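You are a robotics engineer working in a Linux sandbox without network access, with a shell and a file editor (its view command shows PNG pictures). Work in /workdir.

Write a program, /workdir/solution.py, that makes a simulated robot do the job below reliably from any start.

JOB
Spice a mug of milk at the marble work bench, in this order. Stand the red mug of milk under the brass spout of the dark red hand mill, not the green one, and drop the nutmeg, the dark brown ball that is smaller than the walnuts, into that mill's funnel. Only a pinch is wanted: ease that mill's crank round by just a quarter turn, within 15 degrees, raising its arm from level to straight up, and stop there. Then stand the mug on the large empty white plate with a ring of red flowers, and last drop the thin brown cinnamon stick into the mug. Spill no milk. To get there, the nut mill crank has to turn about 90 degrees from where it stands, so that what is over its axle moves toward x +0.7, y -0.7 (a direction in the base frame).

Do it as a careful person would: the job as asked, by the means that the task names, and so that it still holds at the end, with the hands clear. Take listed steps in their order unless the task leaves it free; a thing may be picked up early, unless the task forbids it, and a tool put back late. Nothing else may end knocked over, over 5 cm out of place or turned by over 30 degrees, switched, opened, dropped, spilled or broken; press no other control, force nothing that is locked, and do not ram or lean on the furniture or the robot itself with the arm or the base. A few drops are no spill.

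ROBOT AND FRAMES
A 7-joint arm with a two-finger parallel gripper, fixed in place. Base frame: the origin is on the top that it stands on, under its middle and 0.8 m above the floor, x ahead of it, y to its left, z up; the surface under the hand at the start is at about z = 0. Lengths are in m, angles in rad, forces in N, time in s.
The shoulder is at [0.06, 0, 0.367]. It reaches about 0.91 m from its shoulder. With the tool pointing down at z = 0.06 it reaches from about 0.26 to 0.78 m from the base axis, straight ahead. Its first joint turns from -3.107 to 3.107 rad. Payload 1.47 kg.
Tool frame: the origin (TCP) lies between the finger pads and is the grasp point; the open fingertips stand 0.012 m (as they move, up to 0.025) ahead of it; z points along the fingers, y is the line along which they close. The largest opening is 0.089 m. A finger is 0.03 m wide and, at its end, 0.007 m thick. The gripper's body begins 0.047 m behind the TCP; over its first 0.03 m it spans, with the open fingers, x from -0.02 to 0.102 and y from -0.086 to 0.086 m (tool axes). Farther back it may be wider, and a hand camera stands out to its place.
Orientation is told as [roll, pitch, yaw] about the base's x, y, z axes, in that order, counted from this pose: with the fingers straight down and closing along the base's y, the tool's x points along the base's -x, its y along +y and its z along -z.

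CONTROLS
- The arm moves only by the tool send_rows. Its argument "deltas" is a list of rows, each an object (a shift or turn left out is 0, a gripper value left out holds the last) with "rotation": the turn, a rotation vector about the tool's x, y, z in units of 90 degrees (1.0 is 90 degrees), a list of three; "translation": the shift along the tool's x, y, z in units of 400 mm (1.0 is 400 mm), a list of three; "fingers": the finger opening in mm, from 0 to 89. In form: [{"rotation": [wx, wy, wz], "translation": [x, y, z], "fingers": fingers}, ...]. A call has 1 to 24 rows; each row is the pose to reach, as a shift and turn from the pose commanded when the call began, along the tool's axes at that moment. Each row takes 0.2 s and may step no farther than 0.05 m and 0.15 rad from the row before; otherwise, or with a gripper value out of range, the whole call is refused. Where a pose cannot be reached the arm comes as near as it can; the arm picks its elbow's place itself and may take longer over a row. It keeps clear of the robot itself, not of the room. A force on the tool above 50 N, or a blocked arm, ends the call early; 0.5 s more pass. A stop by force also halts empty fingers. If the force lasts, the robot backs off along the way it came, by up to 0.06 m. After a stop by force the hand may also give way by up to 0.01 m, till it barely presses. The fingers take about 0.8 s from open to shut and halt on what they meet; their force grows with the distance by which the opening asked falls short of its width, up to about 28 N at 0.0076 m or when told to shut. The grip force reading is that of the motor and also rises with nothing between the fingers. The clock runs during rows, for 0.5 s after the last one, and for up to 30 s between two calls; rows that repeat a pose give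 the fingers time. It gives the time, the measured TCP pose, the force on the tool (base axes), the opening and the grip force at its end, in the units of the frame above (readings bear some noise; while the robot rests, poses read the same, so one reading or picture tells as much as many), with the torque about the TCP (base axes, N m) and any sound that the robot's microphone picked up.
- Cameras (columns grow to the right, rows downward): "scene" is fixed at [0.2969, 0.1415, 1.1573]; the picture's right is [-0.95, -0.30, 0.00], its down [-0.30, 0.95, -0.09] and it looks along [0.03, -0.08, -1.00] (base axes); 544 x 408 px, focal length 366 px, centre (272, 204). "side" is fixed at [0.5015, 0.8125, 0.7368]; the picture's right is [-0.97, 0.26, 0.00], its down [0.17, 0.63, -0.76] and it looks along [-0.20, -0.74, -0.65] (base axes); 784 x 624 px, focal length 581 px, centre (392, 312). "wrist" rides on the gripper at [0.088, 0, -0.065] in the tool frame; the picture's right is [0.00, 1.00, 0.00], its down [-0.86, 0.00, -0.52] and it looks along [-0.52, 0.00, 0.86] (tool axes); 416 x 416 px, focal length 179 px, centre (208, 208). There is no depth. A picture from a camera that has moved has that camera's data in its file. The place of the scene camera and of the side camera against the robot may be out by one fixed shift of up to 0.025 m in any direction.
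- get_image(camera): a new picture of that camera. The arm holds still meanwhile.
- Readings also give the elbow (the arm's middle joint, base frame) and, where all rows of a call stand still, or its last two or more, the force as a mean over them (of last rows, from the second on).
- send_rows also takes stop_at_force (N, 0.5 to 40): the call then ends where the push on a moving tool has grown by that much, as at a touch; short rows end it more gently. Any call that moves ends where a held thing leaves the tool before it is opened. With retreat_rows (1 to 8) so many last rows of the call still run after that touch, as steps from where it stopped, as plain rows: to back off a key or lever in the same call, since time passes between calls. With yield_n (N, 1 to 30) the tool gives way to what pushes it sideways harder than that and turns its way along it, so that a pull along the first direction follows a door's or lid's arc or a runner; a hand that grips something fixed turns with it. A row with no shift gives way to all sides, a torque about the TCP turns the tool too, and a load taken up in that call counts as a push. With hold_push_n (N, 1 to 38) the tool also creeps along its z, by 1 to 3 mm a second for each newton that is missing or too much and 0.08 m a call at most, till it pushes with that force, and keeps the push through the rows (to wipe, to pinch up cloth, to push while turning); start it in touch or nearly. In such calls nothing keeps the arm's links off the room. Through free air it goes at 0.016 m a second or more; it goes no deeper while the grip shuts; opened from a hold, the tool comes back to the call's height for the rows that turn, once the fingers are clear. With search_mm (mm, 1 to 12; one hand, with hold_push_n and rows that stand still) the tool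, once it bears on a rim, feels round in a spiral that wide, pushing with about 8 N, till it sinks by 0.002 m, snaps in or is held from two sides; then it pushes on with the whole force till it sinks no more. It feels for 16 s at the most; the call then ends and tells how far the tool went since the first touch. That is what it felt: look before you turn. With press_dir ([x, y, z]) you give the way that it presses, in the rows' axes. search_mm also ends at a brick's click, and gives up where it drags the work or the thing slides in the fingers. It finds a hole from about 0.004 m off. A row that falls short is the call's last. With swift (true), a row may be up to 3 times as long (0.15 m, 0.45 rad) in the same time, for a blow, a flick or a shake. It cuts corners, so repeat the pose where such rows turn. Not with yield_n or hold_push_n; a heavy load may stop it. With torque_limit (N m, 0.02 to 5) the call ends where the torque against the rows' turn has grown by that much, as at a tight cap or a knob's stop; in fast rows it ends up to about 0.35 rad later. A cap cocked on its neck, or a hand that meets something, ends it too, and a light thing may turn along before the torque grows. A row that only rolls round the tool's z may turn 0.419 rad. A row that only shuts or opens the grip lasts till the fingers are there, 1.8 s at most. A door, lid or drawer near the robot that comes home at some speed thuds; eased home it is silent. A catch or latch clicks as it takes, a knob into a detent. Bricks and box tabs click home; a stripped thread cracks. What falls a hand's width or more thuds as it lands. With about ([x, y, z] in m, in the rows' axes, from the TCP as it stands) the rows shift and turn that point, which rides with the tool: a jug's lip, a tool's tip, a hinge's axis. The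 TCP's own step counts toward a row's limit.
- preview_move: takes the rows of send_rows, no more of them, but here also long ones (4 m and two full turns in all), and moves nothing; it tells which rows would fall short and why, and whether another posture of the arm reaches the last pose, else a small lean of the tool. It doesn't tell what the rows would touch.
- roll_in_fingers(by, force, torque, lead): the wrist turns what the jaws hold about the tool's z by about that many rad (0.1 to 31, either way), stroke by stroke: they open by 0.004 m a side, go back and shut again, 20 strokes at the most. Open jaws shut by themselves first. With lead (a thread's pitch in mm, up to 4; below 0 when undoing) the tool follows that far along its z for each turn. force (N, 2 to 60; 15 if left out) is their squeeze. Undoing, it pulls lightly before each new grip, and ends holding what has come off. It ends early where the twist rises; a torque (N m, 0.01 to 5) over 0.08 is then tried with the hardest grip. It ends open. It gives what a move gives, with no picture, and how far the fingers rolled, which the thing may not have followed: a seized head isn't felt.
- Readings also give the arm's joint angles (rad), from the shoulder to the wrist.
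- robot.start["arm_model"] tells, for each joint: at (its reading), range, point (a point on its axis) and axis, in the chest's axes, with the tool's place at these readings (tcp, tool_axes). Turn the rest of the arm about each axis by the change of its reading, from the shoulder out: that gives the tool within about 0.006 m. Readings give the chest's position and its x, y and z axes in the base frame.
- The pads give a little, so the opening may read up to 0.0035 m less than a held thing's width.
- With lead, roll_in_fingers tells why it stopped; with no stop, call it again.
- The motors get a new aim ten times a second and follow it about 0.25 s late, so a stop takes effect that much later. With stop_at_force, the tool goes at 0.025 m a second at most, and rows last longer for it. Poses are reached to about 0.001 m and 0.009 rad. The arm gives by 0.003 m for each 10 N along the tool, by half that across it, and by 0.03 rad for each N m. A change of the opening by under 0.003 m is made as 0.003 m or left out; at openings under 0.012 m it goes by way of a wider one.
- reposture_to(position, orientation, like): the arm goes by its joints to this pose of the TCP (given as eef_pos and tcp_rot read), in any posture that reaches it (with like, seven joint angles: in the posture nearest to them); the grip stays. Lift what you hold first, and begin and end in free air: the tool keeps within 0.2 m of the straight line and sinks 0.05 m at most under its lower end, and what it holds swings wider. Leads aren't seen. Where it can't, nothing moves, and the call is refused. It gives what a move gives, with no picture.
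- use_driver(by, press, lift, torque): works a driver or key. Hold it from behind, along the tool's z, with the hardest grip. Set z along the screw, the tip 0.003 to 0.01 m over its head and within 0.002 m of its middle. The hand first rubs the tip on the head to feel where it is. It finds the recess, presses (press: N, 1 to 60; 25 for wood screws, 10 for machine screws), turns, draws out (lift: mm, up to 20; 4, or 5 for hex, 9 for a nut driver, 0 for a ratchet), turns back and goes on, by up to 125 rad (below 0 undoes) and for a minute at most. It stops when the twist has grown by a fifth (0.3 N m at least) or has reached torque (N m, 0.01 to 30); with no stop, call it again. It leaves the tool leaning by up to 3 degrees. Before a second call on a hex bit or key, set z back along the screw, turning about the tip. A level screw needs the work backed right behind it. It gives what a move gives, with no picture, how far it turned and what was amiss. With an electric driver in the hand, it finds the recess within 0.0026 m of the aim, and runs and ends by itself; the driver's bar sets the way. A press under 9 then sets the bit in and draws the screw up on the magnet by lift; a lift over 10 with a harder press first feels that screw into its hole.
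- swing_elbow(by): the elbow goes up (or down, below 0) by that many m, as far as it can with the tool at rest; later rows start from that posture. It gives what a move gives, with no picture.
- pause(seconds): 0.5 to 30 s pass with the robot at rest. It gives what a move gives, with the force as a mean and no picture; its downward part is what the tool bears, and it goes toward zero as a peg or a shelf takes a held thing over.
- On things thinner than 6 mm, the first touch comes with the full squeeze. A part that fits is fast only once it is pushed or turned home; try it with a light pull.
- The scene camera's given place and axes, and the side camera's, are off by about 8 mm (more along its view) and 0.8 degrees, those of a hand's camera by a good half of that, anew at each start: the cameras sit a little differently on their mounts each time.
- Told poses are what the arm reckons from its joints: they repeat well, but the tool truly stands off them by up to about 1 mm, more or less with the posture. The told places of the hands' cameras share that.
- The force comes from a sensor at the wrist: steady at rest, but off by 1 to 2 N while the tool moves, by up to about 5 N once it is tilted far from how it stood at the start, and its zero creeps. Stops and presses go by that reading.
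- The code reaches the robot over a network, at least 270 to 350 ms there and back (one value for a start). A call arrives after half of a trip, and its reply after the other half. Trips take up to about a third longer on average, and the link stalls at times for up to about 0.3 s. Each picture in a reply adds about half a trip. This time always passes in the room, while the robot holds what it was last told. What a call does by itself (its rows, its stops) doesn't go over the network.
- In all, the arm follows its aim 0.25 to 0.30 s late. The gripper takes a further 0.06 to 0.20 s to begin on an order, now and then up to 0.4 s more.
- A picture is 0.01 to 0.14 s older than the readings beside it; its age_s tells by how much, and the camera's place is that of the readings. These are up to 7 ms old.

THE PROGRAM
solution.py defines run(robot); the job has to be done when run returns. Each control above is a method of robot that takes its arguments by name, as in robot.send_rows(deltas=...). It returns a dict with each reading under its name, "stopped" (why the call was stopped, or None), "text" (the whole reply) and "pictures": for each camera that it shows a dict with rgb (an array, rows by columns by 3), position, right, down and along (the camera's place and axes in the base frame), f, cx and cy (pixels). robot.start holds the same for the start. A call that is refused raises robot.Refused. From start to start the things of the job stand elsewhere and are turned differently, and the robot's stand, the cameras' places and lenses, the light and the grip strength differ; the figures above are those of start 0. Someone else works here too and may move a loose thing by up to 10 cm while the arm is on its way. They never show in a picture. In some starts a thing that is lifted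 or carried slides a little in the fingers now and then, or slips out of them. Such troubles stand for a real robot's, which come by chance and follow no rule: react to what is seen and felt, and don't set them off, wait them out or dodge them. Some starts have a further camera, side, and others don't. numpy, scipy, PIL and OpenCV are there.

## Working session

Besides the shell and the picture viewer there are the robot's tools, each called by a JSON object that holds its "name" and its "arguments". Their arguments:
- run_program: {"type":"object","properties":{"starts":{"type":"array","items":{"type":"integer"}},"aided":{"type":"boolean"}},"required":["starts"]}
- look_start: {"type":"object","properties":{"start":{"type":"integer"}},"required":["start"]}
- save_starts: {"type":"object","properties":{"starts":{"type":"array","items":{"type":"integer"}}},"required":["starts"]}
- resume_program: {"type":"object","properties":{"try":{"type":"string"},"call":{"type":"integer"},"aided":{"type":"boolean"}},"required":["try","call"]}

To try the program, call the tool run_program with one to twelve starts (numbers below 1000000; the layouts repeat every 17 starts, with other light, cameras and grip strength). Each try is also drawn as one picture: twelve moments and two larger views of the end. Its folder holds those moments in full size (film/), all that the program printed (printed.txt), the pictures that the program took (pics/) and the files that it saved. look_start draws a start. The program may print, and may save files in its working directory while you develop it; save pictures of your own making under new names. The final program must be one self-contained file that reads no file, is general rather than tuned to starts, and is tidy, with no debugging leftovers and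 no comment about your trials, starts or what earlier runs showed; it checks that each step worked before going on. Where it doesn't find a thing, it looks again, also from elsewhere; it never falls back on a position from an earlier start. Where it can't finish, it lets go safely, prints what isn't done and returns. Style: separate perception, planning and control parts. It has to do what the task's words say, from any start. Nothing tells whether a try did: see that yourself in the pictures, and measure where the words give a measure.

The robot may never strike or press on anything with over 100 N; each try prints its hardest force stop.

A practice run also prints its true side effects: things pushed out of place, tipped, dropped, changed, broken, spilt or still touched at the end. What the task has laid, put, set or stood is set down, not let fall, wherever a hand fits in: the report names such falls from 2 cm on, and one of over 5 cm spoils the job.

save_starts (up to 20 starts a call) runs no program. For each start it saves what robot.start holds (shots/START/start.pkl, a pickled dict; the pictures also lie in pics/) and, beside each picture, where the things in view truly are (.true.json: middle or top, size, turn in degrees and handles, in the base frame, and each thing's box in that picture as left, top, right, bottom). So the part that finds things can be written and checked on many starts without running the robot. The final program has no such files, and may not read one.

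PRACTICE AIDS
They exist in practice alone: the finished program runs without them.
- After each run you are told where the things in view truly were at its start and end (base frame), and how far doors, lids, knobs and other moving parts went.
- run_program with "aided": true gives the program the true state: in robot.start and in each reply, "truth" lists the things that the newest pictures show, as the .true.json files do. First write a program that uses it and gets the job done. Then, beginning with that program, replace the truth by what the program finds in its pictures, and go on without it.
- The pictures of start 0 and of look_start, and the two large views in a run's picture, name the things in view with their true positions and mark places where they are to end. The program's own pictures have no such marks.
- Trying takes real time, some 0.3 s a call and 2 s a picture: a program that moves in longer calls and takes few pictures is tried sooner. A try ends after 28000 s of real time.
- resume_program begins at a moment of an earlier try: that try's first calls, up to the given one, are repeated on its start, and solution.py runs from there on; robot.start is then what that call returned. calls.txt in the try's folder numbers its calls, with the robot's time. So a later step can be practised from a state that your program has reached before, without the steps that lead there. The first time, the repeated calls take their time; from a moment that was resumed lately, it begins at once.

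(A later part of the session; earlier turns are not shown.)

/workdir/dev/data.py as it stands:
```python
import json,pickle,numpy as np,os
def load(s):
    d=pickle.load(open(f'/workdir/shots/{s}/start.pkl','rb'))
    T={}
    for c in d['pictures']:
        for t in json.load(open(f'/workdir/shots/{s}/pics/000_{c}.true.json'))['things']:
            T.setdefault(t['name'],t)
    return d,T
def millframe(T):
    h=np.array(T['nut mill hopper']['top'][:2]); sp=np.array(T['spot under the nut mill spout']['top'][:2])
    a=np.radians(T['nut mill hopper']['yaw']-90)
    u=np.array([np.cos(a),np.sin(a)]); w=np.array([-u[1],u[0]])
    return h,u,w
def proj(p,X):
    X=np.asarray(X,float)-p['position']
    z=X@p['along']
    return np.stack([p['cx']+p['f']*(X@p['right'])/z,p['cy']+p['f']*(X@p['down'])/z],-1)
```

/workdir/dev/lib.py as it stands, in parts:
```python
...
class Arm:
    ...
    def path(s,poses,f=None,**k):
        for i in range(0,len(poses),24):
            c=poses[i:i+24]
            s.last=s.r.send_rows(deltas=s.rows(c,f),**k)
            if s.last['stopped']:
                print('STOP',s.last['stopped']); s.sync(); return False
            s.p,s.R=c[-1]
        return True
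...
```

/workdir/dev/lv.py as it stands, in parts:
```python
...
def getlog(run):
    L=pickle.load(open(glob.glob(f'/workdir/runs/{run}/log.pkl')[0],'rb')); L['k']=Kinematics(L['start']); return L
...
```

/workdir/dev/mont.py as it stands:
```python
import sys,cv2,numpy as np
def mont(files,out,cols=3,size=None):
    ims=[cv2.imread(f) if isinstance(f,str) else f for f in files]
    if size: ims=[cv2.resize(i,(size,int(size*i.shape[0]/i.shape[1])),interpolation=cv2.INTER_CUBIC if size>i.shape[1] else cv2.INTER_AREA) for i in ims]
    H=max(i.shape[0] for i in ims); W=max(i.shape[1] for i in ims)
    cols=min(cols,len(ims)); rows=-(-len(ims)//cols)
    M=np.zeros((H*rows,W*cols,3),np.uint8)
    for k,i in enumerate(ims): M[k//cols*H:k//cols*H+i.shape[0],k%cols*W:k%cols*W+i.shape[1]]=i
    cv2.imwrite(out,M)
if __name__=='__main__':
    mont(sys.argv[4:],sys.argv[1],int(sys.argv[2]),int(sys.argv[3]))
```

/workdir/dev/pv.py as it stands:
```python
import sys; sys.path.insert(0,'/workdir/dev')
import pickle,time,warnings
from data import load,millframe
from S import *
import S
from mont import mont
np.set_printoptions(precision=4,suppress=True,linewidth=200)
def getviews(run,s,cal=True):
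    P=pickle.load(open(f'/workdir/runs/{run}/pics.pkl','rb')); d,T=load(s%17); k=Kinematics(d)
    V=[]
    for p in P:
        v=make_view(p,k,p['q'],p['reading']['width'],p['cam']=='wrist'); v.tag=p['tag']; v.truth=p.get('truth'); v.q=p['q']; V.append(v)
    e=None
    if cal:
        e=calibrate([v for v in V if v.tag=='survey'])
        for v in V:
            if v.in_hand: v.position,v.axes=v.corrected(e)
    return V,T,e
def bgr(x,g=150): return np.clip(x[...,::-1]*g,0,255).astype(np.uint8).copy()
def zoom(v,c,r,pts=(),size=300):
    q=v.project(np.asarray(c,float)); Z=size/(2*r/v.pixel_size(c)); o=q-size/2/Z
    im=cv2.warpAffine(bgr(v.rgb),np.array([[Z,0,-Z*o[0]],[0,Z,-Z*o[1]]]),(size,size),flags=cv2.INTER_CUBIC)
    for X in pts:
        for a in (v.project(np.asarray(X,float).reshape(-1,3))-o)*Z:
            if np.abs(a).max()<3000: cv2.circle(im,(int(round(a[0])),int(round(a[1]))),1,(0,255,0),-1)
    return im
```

```bash
cd /workdir; cat dev/dry.py dev/lv.py dev/log.py dev/build.py; ls runs/006_start3 runs/006_start3/film
```

```text
"""Dry run of the whole job: perception replaced by the truth, simple grasp physics."""
import sys,time,signal; sys.path.insert(0,'/workdir/dev')
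import numpy as np, S
from S import *
from data import load,millframe
from fake import Fake
class Sim(Fake):
    def __init__(s,n,seed=None):
        Fake.__init__(s,n); T=s.T; h,u,w=millframe(T); s.mill=Frame(h,np.arctan2(u[1],u[0])); s.things={}; s.grasp=None; s.crank=0.; s.log=[]
        for name,key in(('mug','enamel mug'),('plate','dessert plate'),(NUTMEG,'nutmeg'),(CINNAMON,'cinnamon stick')):
            p=np.array(T[key]['centre']); y=np.radians(T[key]['yaw'])
            if name=='mug': p=p*[1,1,0]-0.015*heading(y)
            if name=='plate': p=p*[1,1,0]
            s.things[name]=Thing(p,y)
        s.relief=np.load('/workdir/dev/relief0.npy'); g=bench_grid(s.mill,0.003)
        s.relief[(g.local[...,0]>0.45)|((s.relief==np.float64(0.1))&(np.abs(g.local[...,1])<0.5))]=0
        s.relief[box_distance(g.points+0.08*UP,STAND_LOW,STAND_HIGH)<0.01]=0
        if seed is not None:
            r=np.random.default_rng(seed+1000*n)
            for name in s.things:
                for _ in range(100):
                    p=s.things[name].position+heading(r.uniform(0,7))*r.uniform(0.03,0.1); R={'mug':.075,'plate':.1,NUTMEG:.02,CINNAMON:.04}
                    if (all(apart(p,t.position)>R[name]+R[o]+0.02 for o,t in s.things.items() if o!=name) and s.relief[g.near(p,R[name]+0.02)].max(initial=0)<0.012
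                        and box_distance(p*[1,1,0]+0.08*UP,STAND_LOW,STAND_HIGH)>R[name]+0.01 and 0.25<s.mill.to_local(p)[0]<0.73-R[name]):
                        s.things[name]=Thing(p,s.things[name].yaw+r.uniform(-3,3)); break
    def track(s):
        if s.grasp:
            n,off,yaw=s.grasp; p,R=s.k.pose(s.q)
            if n=='crank': l=s.mill.to_local(p+R@off); s.crank=np.arctan2(l[2]-0.19,l[0])
            else: s.things[n]=Thing(p+R@off,yaw+np.arctan2(-R[0,1],R[1,1]))
    def reply(s,dt): s.track(); return Fake.reply(s,dt)
    def send_rows(s,deltas,**k):
        w0=s.w; f=deltas[-1].get('fingers'); stop=None
        for i,d in enumerate(deltas):
            if 'stop_at_force' in k and s.grasp and s.grasp[0]=='mug':
                p,R=s.k.pose(s.q); m=s.things['mug'].position; fl=0.009 if apart(m,s.things['plate'].position)<0.06 else 0
                if m[2]+(R@d['translation'])[2]*0.4<fl:
                    d=dict(d,translation=list(R.T@((fl-m[2])*UP)/0.4)); deltas=[d]; stop='force'; break
        r=Fake.send_rows(s,deltas,**k); p,R=s.k.pose(s.q)
        if f==0:
            s.w=0
            for n,t in list(s.things.items())+[('crank',Thing(s.mill.to_base(knob_centre(np.array(s.crank))),0))]:
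                c=t.position+(0.056*UP if n=='mug' else 0)
                if n!='plate' and np.linalg.norm(c-p)<0.03:
                    s.grasp=(n,R.T@(t.position-p),t.yaw-np.arctan2(-R[0,1],R[1,1])); s.w={'mug':0.075,'crank':0.022}.get(n) or n.width; s.log.append(f'{called(n)[:3]} tilt{np.degrees(np.arccos(min(1,-R[2,2]))):.0f}{"u" if R[2,0]<0 else "t"}')
        elif f is not None: s.grasp=None
        r=s.reply(-0.35); r['stopped']=stop; return r
def dry(n,seed=None):
    sim=Sim(n,seed)
    S.make_view=lambda *a:object(); S.spot_mill=lambda v:sim.mill; S.fit_mill=lambda v,m:sim.mill; S.measure_relief=lambda v,g:sim.relief.copy(); S.crank_angle=lambda v,m:sim.crank
    Eyes.view=lambda *a:object(); Eyes.calibrate=lambda *a:True; Eyes.mug_shift=lambda s,v,p:np.zeros(3)
    Eyes.find=lambda s,name,v,c,reach,floor=0:sim.things[name] if apart(sim.things[name].position,c)<reach+0.2 else None
    for n_ in ('nutmeg_in_funnel','stick_in_mug'):
        if hasattr(S,n_): setattr(S,n_,lambda *a:True)
    t=time.time(); print(f'== {n} {seed}',end=' '); S.run(sim)
    print(f'   wall {time.time()-t:.0f} sim {sim.t:.0f} calls {sim.calls}',sim.log,{k:round(v,1) for k,v in TIMES.items()},flush=True); TIMES.clear()
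TIMES={}
def timed(o,name):
    f=getattr(o,name)
    def g(*a,**k):
        t=time.time(); r=f(*a,**k); TIMES[name]=TIMES.get(name,0)+time.time()-t
        if name.startswith('plan_') and name!='plan_mug_carry' and VERB: print('   ',name,len(r),r and (round(r[0].cost,1),r[0].choice.round(2),r[0].postures[0].round(2)),round(time.time()-t,1))
        if name=='plan_mug_carry' and VERB: print('      carry',len(r),r and (round(r[0].cost,1),r[0].choice.round(2)),round(time.time()-t,1))
        if name=='route' and (r is None or VERB and len(r)>1): print('    route',r and len(r),a[1].round(2),a[2].round(2),a[0].room(np.array(a[1:3]),a[3]).round(3))
        return r
    setattr(o,name,g)
VERB='-v' in sys.argv
for n in ('plan_look','plan_mug_grasp','plan_mug_carry','plan_pick','plan_drop','plan_crank'): timed(S,n)
timed(Planner,'route')
if __name__=='__main__':
    for a in sys.argv[1:]:
        if a[0]!='-':
            signal.alarm(280); dry(*[int(x) for x in a.split(':')])
import sys; sys.path.insert(0,'/workdir/dev')
import pickle,glob,time
from S import *
import S
from mont import mont
from data import millframe
from pv import bgr,zoom
np.set_printoptions(precision=3,suppress=True,linewidth=220)
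def getlog(run):
    L=pickle.load(open(glob.glob(f'/workdir/runs/{run}/log.pkl')[0],'rb')); L['k']=Kinematics(L['start']); return L
def view(L,i,cal=True):
    p=L['pics'][i]; v=make_view(p['picture'],L['k'],p['q'],p['width'],True,p['load'])
    if cal: v.position,v.axes=v.corrected(L['error'])
    c=L['calls'][p['call']]; v.tag='<'.join(w for w in c['where'] if w not in('f','picture','see','attempt','run','_run','<module>','_run_code','_run_module_as_main'))[:60]; v.q=p['q']; v.things=p['things']
    v.truth={t['name']:t for t in c['reply'].get('truth') or []}; return v
def true_thing(T,n):
    t=T[n]; p=np.array(t['centre']); y=np.radians(t['yaw'])
    if 'mug' in n: p=p-0.015*heading(y); p[2]=t['foot_top_z'][0]
    return Thing(p,y)
def trace(L,a=0,b=999,full=False):
    for i,c in enumerate(L['calls']):
        if not a<=i<b: continue
        w='<'.join(w for w in c['where'] if w not in('f','_call','_rows','attempt','run','_run','try_to_go','go','reposture','<module>','_run_code','_run_module_as_main'))[:44]
        if 'refused' in c: print(i,w,'REFUSED',c['refused'][:40],np.array(c['args'].get('like',0)),np.array(c['args'].get('position',0))); continue
        r=c['reply']
        if c['name']=='get_image': print(i,w,'PIC'); continue
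        x=f"{i} {w} t{r['t']:.0f} p{np.array(r['eef_pos'])} w{r['width']*1000:.1f} g{r['grasp_force']:.0f} F{np.array(r['ft_force']).round(1)}"
        if c['name']=='reposture_to' or full: x+=f" q{np.array(r['joint angles']).round(2)}"
        if c['name']=='reposture_to': x+=f" dq{np.abs(np.array(r['joint angles'])-c['args']['like']).max():.2f}"
        print(x,r['stopped'] or '',*[l for l in r['text'].split('\n') if 'sound' in l or 'short' in l])
def sheet(L,idx,out='/workdir/v/m.png',cols=4,size=416):
    ims=[]
    for i in idx:
        v=view(L,i); im=bgr(v.rgb*(0.6+0.4*v.seen[...,None])); im=cv2.resize(im,(size,size)); cv2.putText(im,f'{i} {v.tag}',(3,14),0,0.42,(0,255,0),1); ims.append(im)
    if out: mont(ims,out,cols)
    return ims
if __name__=='__main__':
    L=getlog(sys.argv[1]); trace(L,*map(int,sys.argv[2:4]))
import pickle,time,sys
LIMIT=2400
_job_run=run
def run(robot):
    L={'pics':[],'calls':[],'plans':[]}; t0=time.time()
    class Spy:
        start=robot.start; Refused=robot.Refused
        def __getattr__(s,name):
            def f(**k):
                where=[fr.f_code.co_name for fr,_ in __import__('traceback').walk_stack(None)][:9]
                try: r=getattr(robot,name)(**k)
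                except robot.Refused as e:
                    L['calls'].append(dict(name=name,args=k,refused=str(e),where=where)); raise
                L['calls'].append(dict(name=name,args=k,where=where,wall=time.time()-t0,reply={a:b for a,b in r.items() if a!='pictures'}))
                return r
            return f
    view=Eyes.view; init=Job.__init__
    def spy_view(s,picture,q,opening,load):
        L['pics'].append(dict(picture=picture,q=q,width=opening,load=load,call=len(L['calls'])-1,things={called(k):tuple(v) for k,v in L['job'].world.things.items()})); return view(s,picture,q,opening,load)
    def spy_init(s,r): init(s,r); L['job']=s
    Eyes.view=spy_view; Job.__init__=spy_init
    try: _job_run(Spy())
    finally:
        job=L.pop('job'); L.update(start=dict(robot.start),error=job.eyes.error,mill=job.world.mill and (job.world.mill.origin,job.world.mill.yaw),relief=job.world.relief,things={called(k):tuple(v) for k,v in job.world.things.items()})
        pickle.dump(L,open('log.pkl','wb')); print('wall',round(time.time()-t0),'calls',len(L['calls']),'pics',len(L['pics']))
import glob,sys
HEAD='''import numpy as np
import cv2
from scipy import ndimage, optimize
from scipy.spatial.transform import Rotation
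'''
DOG='''

_run=run
def run(robot):
    import threading,os,sys
    def bark():
        print('WATCHDOG'); sys.stdout.flush(); os._exit(3)
    dog=threading.Timer(LIMIT,bark); dog.daemon=True; dog.start()
    try: _run(robot)
    finally: dog.cancel()
'''
def source(skip=()):
    fs=[f for f in sorted(glob.glob('/workdir/src/[0-9]*.py')) if not any(s in f for s in skip)]
    s='\n\n'.join(open(f).read() for f in fs)
    return s if any('00_' in f for f in fs) else HEAD+'\n\n'+s
if __name__=='__main__':
    open('/workdir/dev/S.py','w').write(source())
    if len(sys.argv)>1:
        open('/workdir/solution.py','w').write(source()+('' if sys.argv[1]=='final' else '\n\n'+open(sys.argv[1]).read()+DOG))
runs/006_start3:
calls.txt
film
film.png
log.pkl
pics
printed.txt
solution.py

runs/006_start3/film:
00_0s.png
01_8s.png
02_20s.png
03_30s.png
04_39s.png
05_57s.png
06_73s.png
07_78s.png
08_84s.png
09_90s.png
10_95s.png
11_95s.png
```

```bash
cd /workdir; python3 dev/build.py; python3 dev/lv.py 006_start3 8 60; cat dev/fake.py
```

```text
8 look_at<survey PIC
9 look_at<survey t30 p[0.472 0.042 0.364] w88.8 g0 F[ 0.2 -0.3  0.3] q[-0.02 -0.08  0.02  2.    0.18  1.39 -2.4 ] dq0.10 
10 look_at<survey PIC
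11 look_at<survey t32 p[ 0.317 -0.114  0.363] w88.8 g0 F[ 0.2 -0.2  0.2] q[ 0.37 -0.64 -0.68  2.35 -0.24  1.53 -2.48] dq0.00 
12 look_at<survey PIC
13 look_at<survey t39 p[ 0.215 -0.32   0.37 ] w88.8 g0 F[ 0.1 -0.4  0.4] q[-0.42 -0.15 -0.48  2.05 -0.32  1.6   2.58] dq0.03 
14 look_at<survey PIC
15 look_at<survey t42 p[ 0.088 -0.243  0.368] w88.8 g0 F[ 0.3 -0.8  0.3] q[-1.58 -0.29  0.27  2.22 -0.14  1.8   2.59] dq0.01 
16 look_at<survey t44 p[ 0.013 -0.196  0.363] w88.8 g0 F[ 0.  -0.1  0. ] q[-2.23 -0.83  0.34  2.54  0.15  1.62  2.69] dq0.03 
17 look_at<survey PIC
18 take_mug<move_mug<mug_to_mill t57 p[ 0.327 -0.234  0.332] w88.8 g0 F[ 0.  -0.7  0.2] q[-1.07  0.08  0.53  1.96 -0.26  1.68  1.3 ] dq0.07 
19 take_mug<move_mug<mug_to_mill t59 p[0.481 0.214 0.124] w88.8 g0 F[-0.1  0.   0.1] q[ 0.25  0.97  0.55  1.37 -0.64  1.73 -0.1 ] dq0.02 
20 take_mug<move_mug<mug_to_mill PIC
21 follow<take_mug<move_mug<mug_to_mill t61 p[0.473 0.194 0.102] w88.8 g0 F[ 0.  -0.3  0.2] 
22 feel<take_mug<move_mug<mug_to_mill t65 p[0.45  0.159 0.055] w88.8 g0 F[ 0.1 -0.2  0.4] 
23 grip<take_mug<move_mug<mug_to_mill t67 p[0.45  0.16  0.056] w77.9 g27 F[0.2 0.  0.6] 
24 follow<carry<move_mug<mug_to_mill t69 p[0.45  0.16  0.093] w73.9 g18 F[-0.3 -0.2  2. ] 
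25 follow<carry<move_mug<mug_to_mill t73 p[ 0.526 -0.068  0.093] w73.9 g27 F[1.  2.9 3.2] 
26 follow<carry<move_mug<mug_to_mill t76 p[ 0.572 -0.146  0.076] w73.6 g26 F[-2.5  5.8 14.4] 
27 feel<set_mug_down<move_mug<mug_to_mill t77 p[ 0.571 -0.146  0.075] w73.6 g26 F[-1.   0.8 -0.2] stopped in row 2: the force on the tool changed by as much as was asked; the commanded pose now lies on the row's line, as far along as the tool got
28 grip<set_mug_down<move_mug<mug_to_mill t78 p[ 0.572 -0.146  0.076] w88.8 g0 F[ 0.1  0.5 -0.1] 
29 follow<set_mug_down<move_mug<mug_to_mill t80 p[ 0.54  -0.091  0.144] w88.8 g0 F[ 0.2  0.4 -0.3] 
30 look_at<locate<mug_to_mill t83 p[ 0.554 -0.075  0.154] w88.8 g0 F[ 0.1  0.2 -0.2] q[-0.56  0.38  0.46  2.15 -0.52  0.66 -1.55] dq0.01 
31 look_at<locate<mug_to_mill PIC
32 grip<recover t84 p[ 0.554 -0.075  0.154] w88.8 g0 F[ 0.1  0.2 -0.2] 
33 look_at<locate<take_mug<move_mug<mug_to_mill t85 p[ 0.546 -0.063  0.154] w88.8 g0 F[ 0.2  0.2 -0.2] q[-0.55  0.35  0.46  2.19 -0.52  0.65 -1.52] dq0.03 
34 look_at<locate<take_mug<move_mug<mug_to_mill PIC
35 grip<recover t87 p[ 0.547 -0.063  0.154] w88.8 g0 F[ 0.   0.2 -0.1] 
36 look_at<locate<take_mug<move_mug<mug_to_mill t88 p[ 0.547 -0.063  0.154] w88.8 g0 F[ 0.1  0.2 -0.1] q[-0.55  0.36  0.46  2.18 -0.52  0.65 -1.52] dq0.03 
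37 look_at<locate<take_mug<move_mug<mug_to_mill PIC
38 grip<recover t90 p[ 0.547 -0.063  0.154] w88.8 g0 F[ 0.   0.1 -0.2] 
39 look_at<locate<take_mug<move_mug<mug_to_mill t91 p[ 0.547 -0.063  0.154] w88.8 g0 F[ 0.1  0.2 -0.1] q[-0.55  0.36  0.46  2.18 -0.52  0.65 -1.52] dq0.03 
40 look_at<locate<take_mug<move_mug<mug_to_mill PIC
41 grip<recover t92 p[ 0.547 -0.063  0.154] w88.8 g0 F[ 0.1  0.3 -0.1] 
42 look_at<locate<take_mug<move_mug<mug_to_mill t93 p[ 0.547 -0.063  0.154] w88.8 g0 F[ 0.   0.3 -0.1] q[-0.55  0.36  0.46  2.18 -0.52  0.65 -1.52] dq0.03 
43 look_at<locate<take_mug<move_mug<mug_to_mill PIC
44 grip<recover t95 p[ 0.547 -0.063  0.154] w88.8 g0 F[ 0.1  0.2 -0.2] 
import sys; sys.path.insert(0,'/workdir/dev')
from data import load
import numpy as np
from scipy.spatial.transform import Rotation as Rot
import S
class Fake:
    class Refused(Exception): pass
    def __init__(s,n):
        s.start,s.T=load(n); s.start['truth']=list(s.T.values()); s.k=S.Kinematics(s.start); s.q=np.array(s.start['joint angles']); s.t=0; s.w=0.0888; s.calls=0
    def reply(s,dt):
        s.t+=dt+0.35; s.calls+=1; p,R=s.k.pose(s.q)
        return {'stopped':None,'text':'','t':s.t,'eef_pos':p.tolist(),'tcp_rot':Rot.from_matrix(R@S.DOWN).as_euler('xyz').tolist(),'ft_force':[0,0,0],'moment':[0,0,0],'width':s.w,'grasp_force':0,'joint angles':s.q.tolist(),'elbow':[0,0,0],'truth':s.start['truth'],'pictures':{}}
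    def reposture_to(s,position,orientation,like=None):
        d=np.abs(np.array(like)-s.q).max(); s.q=np.array(like); return s.reply(0.5+d*1.3)
    def send_rows(s,deltas,**k):
        p,R=s.k.pose(s.q); lt=np.zeros(3); lr=Rot.identity()
        assert 1<=len(deltas)<=24
        for d in deltas:
            t=np.array(d.get('translation',[0,0,0]))*0.4; r=Rot.from_rotvec(np.array(d.get('rotation',[0,0,0]))*np.pi/2)
            assert np.linalg.norm(t-lt)<=0.05 and (r*lr.inv()).magnitude()<=0.15
            lt,lr=t,r; s.q,_=s.k.solve(s.q,p+R@t,R@r.as_matrix())
            if 'fingers' in d: assert 0<=d['fingers']<=89; s.w=d['fingers']/1000
        return s.reply(0.5+0.2*len(deltas))
    def preview_move(s,deltas): return {'stopped':None,'text':'all rows are reached'}
    def pause(s,seconds): return s.reply(seconds)
    def get_image(s,camera):
        r=s.reply(0); r['pictures']={camera:dict(s.start['pictures'][camera])}; return r
```

View /workdir/runs/006_start3/film.png

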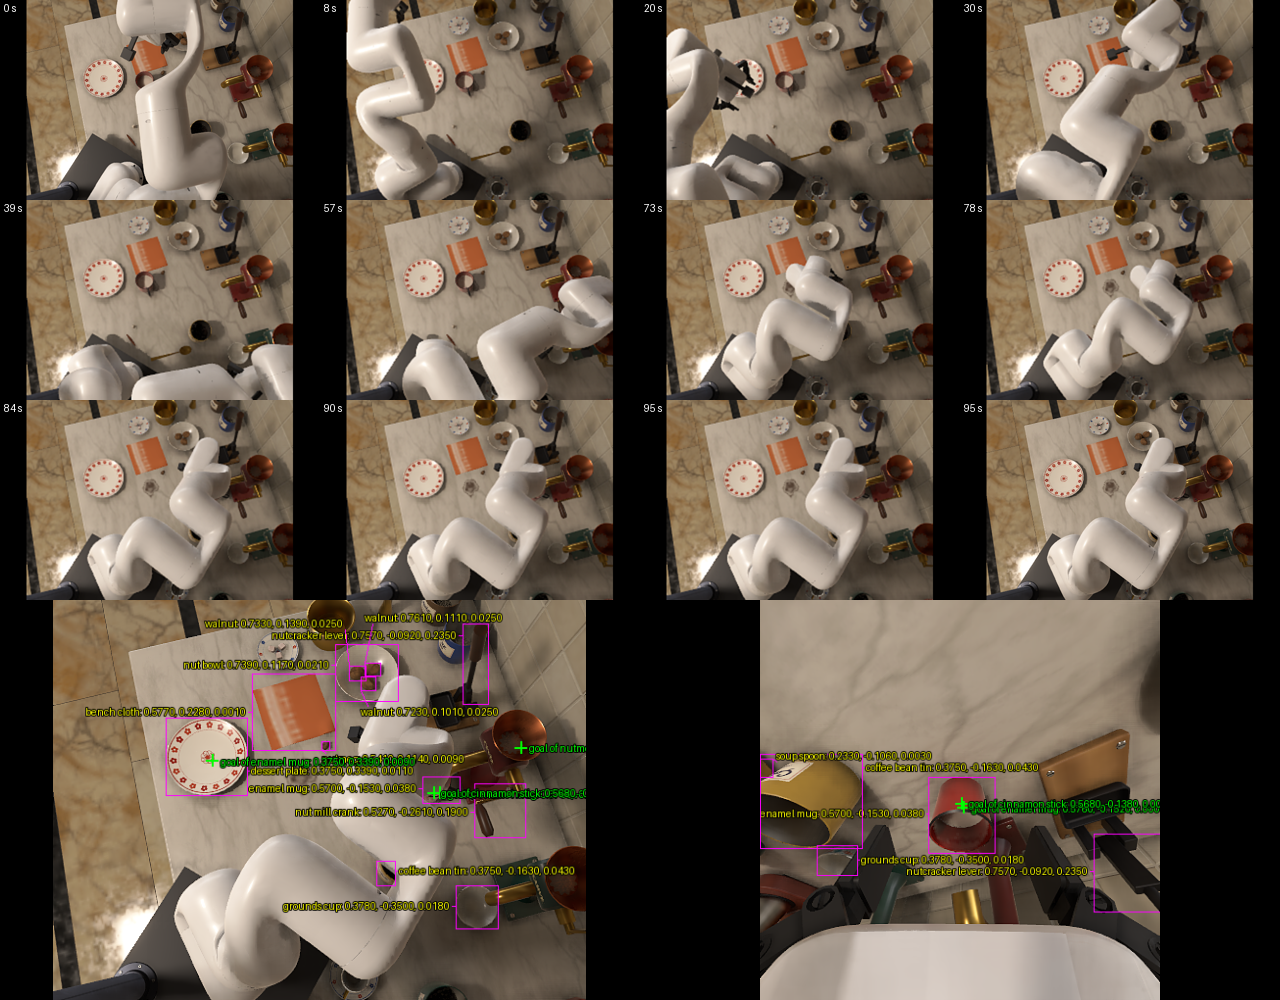

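```bash
cd /workdir; for s in 1 3 5 6 7 8 12 16; do echo == $s; python3 dev/lv.py 006_start$s | grep -E "carry|grip<take_mug|set_mug" | cut -c1-130; done; sed -n 22,30p runs/006_start3/calls.txt | cut -c1-200; python3 - <<'E'
import sys; sys.path.insert(0,'dev')
from lv import *
L=getlog('006_start3')
for i in (23,24,25,26): 
    r=L['calls'][i]['reply']; print(r['text'][:700]); print(r['moment'], [t for t in r.get('truth') or [] if 'mug' in t['name']])
E
```

```text
== 1
22 grip<take_mug<move_mug<mug_to_mill t65 p[0.427 0.152 0.056] w76.8 g28 F[ 1.4 -1.1  1.3] 
23 follow<carry<move_mug<mug_to_mill t68 p[0.426 0.152 0.092] w76.8 g28 F[ 1.3 -0.7 -1.7] 
24 follow<carry<move_mug<mug_to_mill t72 p[ 0.528 -0.07   0.091] w76.8 g27 F[ 0.  -1.5 -1. ] 
25 follow<carry<move_mug<mug_to_mill t75 p[ 0.573 -0.148  0.069] w76.8 g28 F[-0.2 -1.5 -0.8] 
26 feel<set_mug_down<move_mug<mug_to_mill t77 p[ 0.572 -0.147  0.056] w76.8 g28 F[ 0.2 -1.8 -1. ] stopped in row 5: the force on t
27 grip<set_mug_down<move_mug<mug_to_mill t78 p[ 0.573 -0.148  0.057] w89.0 g0 F[-0.2 -1.4  1.4] 
28 follow<set_mug_down<move_mug<mug_to_mill t81 p[ 0.54  -0.093  0.124] w89.0 g0 F[ 0.1 -1.6  1.2] 
== 3
23 grip<take_mug<move_mug<mug_to_mill t67 p[0.45  0.16  0.056] w77.9 g27 F[0.2 0.  0.6] 
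24 follow<carry<move_mug<mug_to_mill t69 p[0.45  0.16  0.093] w73.9 g18 F[-0.3 -0.2  2. ] 
25 follow<carry<move_mug<mug_to_mill t73 p[ 0.526 -0.068  0.093] w73.9 g27 F[1.  2.9 3.2] 
26 follow<carry<move_mug<mug_to_mill t76 p[ 0.572 -0.146  0.076] w73.6 g26 F[-2.5  5.8 14.4] 
27 feel<set_mug_down<move_mug<mug_to_mill t77 p[ 0.571 -0.146  0.075] w73.6 g26 F[-1.   0.8 -0.2] stopped in row 2: the force on t
28 grip<set_mug_down<move_mug<mug_to_mill t78 p[ 0.572 -0.146  0.076] w88.8 g0 F[ 0.1  0.5 -0.1] 
29 follow<set_mug_down<move_mug<mug_to_mill t80 p[ 0.54  -0.091  0.144] w88.8 g0 F[ 0.2  0.4 -0.3] 
== 5
23 grip<take_mug<move_mug<mug_to_mill t70 p[ 0.32  -0.038  0.057] w73.2 g28 F[-0.1  0.   0.4] 
24 follow<carry<move_mug<mug_to_mill t72 p[ 0.319 -0.038  0.092] w73.2 g28 F[ 0.2 -0.1 -2.3] 
25 follow<carry<move_mug<mug_to_mill t76 p[ 0.528 -0.069  0.093] w73.2 g28 F[ 0.4 -0.2 -2.2] 
26 follow<carry<move_mug<mug_to_mill t79 p[ 0.573 -0.146  0.07 ] w73.2 g28 F[ 0.5  0.  -2. ] 
27 feel<set_mug_down<move_mug<mug_to_mill t81 p[ 0.574 -0.145  0.056] w73.2 g27 F[ 0.5 -0.3 -1.5] stopped in row 5: the force on t
28 grip<set_mug_down<move_mug<mug_to_mill t83 p[ 0.573 -0.146  0.056] w88.3 g0 F[ 0.4 -0.1  0.5] 
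29 follow<set_mug_down<move_mug<mug_to_mill t85 p[ 0.542 -0.091  0.124] w88.3 g0 F[ 0.4 -0.1  0.3] 
61 grip<take_mug<move_mug<mug_to_plate t154 p[ 0.574 -0.145  0.056] w73.2 g28 F[0.4 0.1 0.5] 
62 follow<carry<move_mug<mug_to_plate t158 p[ 0.529 -0.068  0.101] w73.2 g27 F[ 0.4  0.  -1.9] 
63 follow<carry<move_mug<mug_to_plate t161 p[0.576 0.217 0.101] w73.2 g28 F[ 0.3 -0.1 -1.8] 
64 follow<carry<move_mug<mug_to_plate t166 p[0.469 0.487 0.1  ] w73.2 g27 F[ 0.9 -0.3 -1.9] 
66 follow<carry<move_mug<mug_to_plate t168 p[0.463 0.491 0.079] w73.2 g28 F[ 0.3 -0.3 -1.9] 
67 feel<set_mug_down<move_mug<mug_to_plate t170 p[0.463 0.491 0.062] w73.2 g28 F[ 0.6 -0.2 -1.6] stopped in row 6: the force on th
68 grip<set_mug_down<move_mug<mug_to_plate t171 p[0.463 0.491 0.062] w88.3 g0 F[ 0.4 -0.3  0.5] 
69 follow<set_mug_down<move_mug<mug_to_plate t174 p[0.399 0.491 0.13 ] w88.3 g0 F[0.3 0.  0.3] 
== 6
18 grip<take_mug<move_mug<mug_to_mill t64 p[ 0.408 -0.086  0.056] w77.2 g28 F[-0.4  0.3  3.4] 
19 follow<carry<move_mug<mug_to_mill t67 p[ 0.407 -0.085  0.116] w77.2 g28 F[ 0.5 -0.1 -2.6] 
20 follow<carry<move_mug<mug_to_mill t71 p[0.492 0.033 0.116] w76.4 g26 F[-0.1  0.2 -2.1] 
21 follow<carry<move_mug<mug_to_mill t74 p[0.57  0.078 0.07 ] w76.4 g26 F[ 0.1  0.  -1.9] 
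22 feel<set_mug_down<move_mug<mug_to_mill t76 p[0.57  0.078 0.058] w76.4 g26 F[ 0.1  0.  -1.8] stopped in row 5: the force on the 
23 grip<set_mug_down<move_mug<mug_to_mill t78 p[0.57  0.078 0.058] w88.8 g0 F[ 0.1 -0.1  0.3] 
24 follow<set_mug_down<move_mug<mug_to_mill t80 p[0.514 0.047 0.125] w88.8 g0 F[ 0.3 -0.4  0.2] 
== 7
24 grip<take_mug<move_mug<mug_to_mill t57 p[0.443 0.074 0.056] w77.8 g28 F[0.4 0.  0.3] 
25 follow<carry<move_mug<mug_to_mill t60 p[0.443 0.075 0.116] w77.8 g28 F[ 0.4  0.1 -2.4] 
26 follow<carry<move_mug<mug_to_mill t62 p[ 0.527 -0.068  0.116] w77.8 g28 F[-0.5  0.2 -2.4] 
27 follow<carry<move_mug<mug_to_mill t66 p[ 0.573 -0.144  0.07 ] w77.8 g27 F[ 0.1  0.5 -2.3] 
28 feel<set_mug_down<move_mug<mug_to_mill t68 p[ 0.573 -0.144  0.056] w77.8 g27 F[-0.2 -0.2 -2.1] stopped in row 5: the force on t
29 grip<set_mug_down<move_mug<mug_to_mill t69 p[ 0.573 -0.144  0.056] w88.9 g0 F[-0.4 -0.2  0. ] 
30 follow<set_mug_down<move_mug<mug_to_mill t71 p[ 0.541 -0.089  0.124] w88.9 g0 F[-0.4 -0.4  0.3] 
== 8
20 grip<take_mug<move_mug<mug_to_mill t68 p[0.482 0.101 0.056] w76.4 g22 F[ 0.  -0.2 -0.2] 
21 follow<carry<move_mug<mug_to_mill t71 p[0.482 0.102 0.092] w74.1 g22 F[-0.4 -0.4 -2.6] 
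22 follow<carry<move_mug<mug_to_mill t73 p[ 0.528 -0.07   0.092] w74.1 g22 F[-0.2 -0.4 -2.3] 
23 follow<carry<move_mug<mug_to_mill t76 p[ 0.572 -0.148  0.07 ] w74.1 g23 F[-0.3 -0.3 -2.3] 
24 feel<set_mug_down<move_mug<mug_to_mill t78 p[ 0.572 -0.148  0.059] w74.1 g23 F[-0.3 -0.4 -1.9] stopped in row 5: the force on t
25 feel<set_mug_down<move_mug<mug_to_mill t80 p[ 0.573 -0.148  0.059] w74.1 g21 F[-0.2 -0.6 -2.5] stopped in row 2: the force on t
26 grip<set_mug_down<move_mug<mug_to_mill t81 p[ 0.573 -0.148  0.059] w88.5 g0 F[-0.4 -0.5 -0.1] 
27 follow<set_mug_down<move_mug<mug_to_mill t83 p[ 0.54  -0.093  0.126] w88.5 g0 F[-0.2 -0.5 -0.4] 
== 12
24 grip<take_mug<move_mug<mug_to_mill t71 p[0.307 0.25  0.057] w75.7 g27 F[-0.4  0.8  0.2] 
25 follow<carry<move_mug<mug_to_mill t73 p[0.307 0.251 0.092] w75.7 g27 F[-0.2  0.4 -1.9] 
26 follow<carry<move_mug<mug_to_mill t77 p[ 0.491 -0.033  0.092] w75.7 g27 F[-0.4  0.7 -1.8] 
27 follow<carry<move_mug<mug_to_mill t80 p[ 0.534 -0.112  0.07 ] w75.7 g27 F[-0.4  0.6 -2.1] 
28 feel<set_mug_down<move_mug<mug_to_mill t82 p[ 0.535 -0.111  0.057] w75.7 g27 F[-0.2  0.2 -2.2] stopped in row 5: the force on t
29 grip<set_mug_down<move_mug<mug_to_mill t84 p[ 0.535 -0.111  0.057] w88.9 g0 F[-0.5  0.5  0.3] 
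30 follow<set_mug_down<move_mug<mug_to_mill t86 p[ 0.503 -0.057  0.124] w88.9 g0 F[-0.4  0.2  0.4] 
== 16
21 grip<take_mug<move_mug<mug_to_mill t72 p[0.31  0.017 0.057] w78.7 g28 F[ 0.   0.  -0.5] 
22 follow<carry<move_mug<mug_to_mill t74 p[0.309 0.017 0.092] w78.7 g28 F[ 0.5 -0.5 -2.9] 
23 follow<carry<move_mug<mug_to_mill t79 p[ 0.324 -0.422  0.091] w78.7 g28 F[-0.1  0.3 -3.1] 
24 follow<carry<move_mug<mug_to_mill t82 p[ 0.302 -0.508  0.071] w78.7 g28 F[ 0.5 -0.1 -2.9] 
25 feel<set_mug_down<move_mug<mug_to_mill t84 p[ 0.301 -0.508  0.057] w78.7 g28 F[-0.4 -0.4 -3.1] stopped in row 5: the force on t
26 grip<set_mug_down<move_mug<mug_to_mill t86 p[ 0.303 -0.508  0.057] w88.8 g0 F[-0.1 -0.2 -0.4] 
27 follow<set_mug_down<move_mug<mug_to_mill t88 p[ 0.319 -0.446  0.125] w88.8 g0 F[ 0.4 -0.2 -0.6] 
22 61.3 s send_rows
23 64.7 s send_rows
24 66.6 s send_rows
25 68.6 s send_rows
26 72.6 s send_rows
27 75.6 s send_rows
28 76.8 s send_rows
29 78.2 s send_rows
30 80.4 s send_rows
t: 66.6
eef_pos: [0.4498, 0.1595, 0.0556]
tcp_rot: [-0.009, -0.778, -2.091]
ft_force: [0.2, 0.0, 0.6]
mean force: [0.17, -0.12, 0.64]
moment: [0.05, 0.01, -0.02]
width: 0.0779
grasp_force: 27.4
joint angles: [0.141, 0.946, 0.518, 1.655, -0.691, 1.497, -0.044]
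elbow: [0.318, 0.063, 0.5009]
joints allow a turn about the tool's z of: [4.189, -3.316]
chest position: [-0.0002, -0.0001, 0.367]
chest axes: [[1.0, 0.0, 0.0], [0.0, 1.0, 0.0], [0.0, 0.0, 1.0]]
[0.05, 0.01, -0.02] [{'name': 'enamel mug', 'centre': [0.439, 0.144, 0.038], 'size': [0.11, 0.08, 0.075], 'yaw': -129.0, 'tilt': 0, 'foot_top_z': [0.0, 0.075]}]
t: 68.6
eef_pos: [0.4495, 0.1602, 0.0927]
tcp_rot: [0.003, -0.78, -2.098]
ft_force: [-0.3, -0.2, 2.0]
moment: [0.01, -0.08, -0.06]
width: 0.0739
grasp_force: 17.9
joint angles: [0.131, 0.862, 0.539, 1.684, -0.66, 1.545, -0.059]
elbow: [0.306, 0.0602, 0.5239]
joints allow a turn about the tool's z of: [4.189, -3.316]
chest position: [-0.0002, -0.0001, 0.367]
chest axes: [[1.0, 0.0, 0.0], [0.0, 1.0, 0.0], [0.0, 0.0, 1.0]]
[0.01, -0.08, -0.06] [{'name': 'enamel mug', 'centre': [0.44, 0.155, 0.038], 'size': [0.11, 0.08, 0.075], 'yaw': -142.0, 'tilt': 0, 'foot_top_z': [0.0, 0.075]}]
t: 72.6
eef_pos: [0.5261, -0.0683, 0.0927]
tcp_rot: [0.005, -0.778, -1.047]
ft_force: [1.0, 2.9, 3.2]
moment: [-0.08, -0.02, -0.05]
width: 0.0739
grasp_force: 27.0
joint angles: [-0.265, 0.478, 0.337, 2.328, -1.707, 0.813, -0.539]
elbow: [0.2371, -0.0299, 0.604]
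joints allow a turn about the tool's z of: [3.491, -2.443]
chest position: [-0.0002, -0.0001, 0.367]
chest axes: [[1.0, 0.0, 0.0001], [0.0, 1.0, 0.0], [-0.0001, 0.0, 1.0]]
[-0.08, -0.02, -0.05] [{'name': 'enamel mug', 'centre': [0.526, -0.079, 0.038], 'size': [0.11, 0.08, 0.075], 'yaw': -82.0, 'tilt': 0, 'foot_top_z': [0.0, 0.075]}]
t: 75.6
eef_pos: [0.5722, -0.1456, 0.0758]
tcp_rot: [0.005, -0.783, -1.045]
ft_force: [-2.5, 5.8, 14.4]
moment: [-0.07, -0.02, -0.04]
width: 0.0736
grasp_force: 26.3
joint angles: [-0.375, 0.613, 0.26, 2.149, -1.84, 0.728, -0.611]
elbow: [0.2601, -0.0639, 0.577]
joints allow a turn about the tool's z of: [3.665, -2.443]
chest position: [-0.0003, -0.0001, 0.367]
chest axes: [[1.0, 0.0, 0.0003], [0.0, 1.0, -0.0001], [-0.0003, 0.0001, 1.0]]
[-0.07, -0.02, -0.04] [{'name': 'enamel mug', 'centre': [0.57, -0.152, 0.038], 'size': [0.11, 0.08, 0.075], 'yaw': -82.0, 'tilt': 1, 'foot_top_z': [-0.001, 0.076]}]
```

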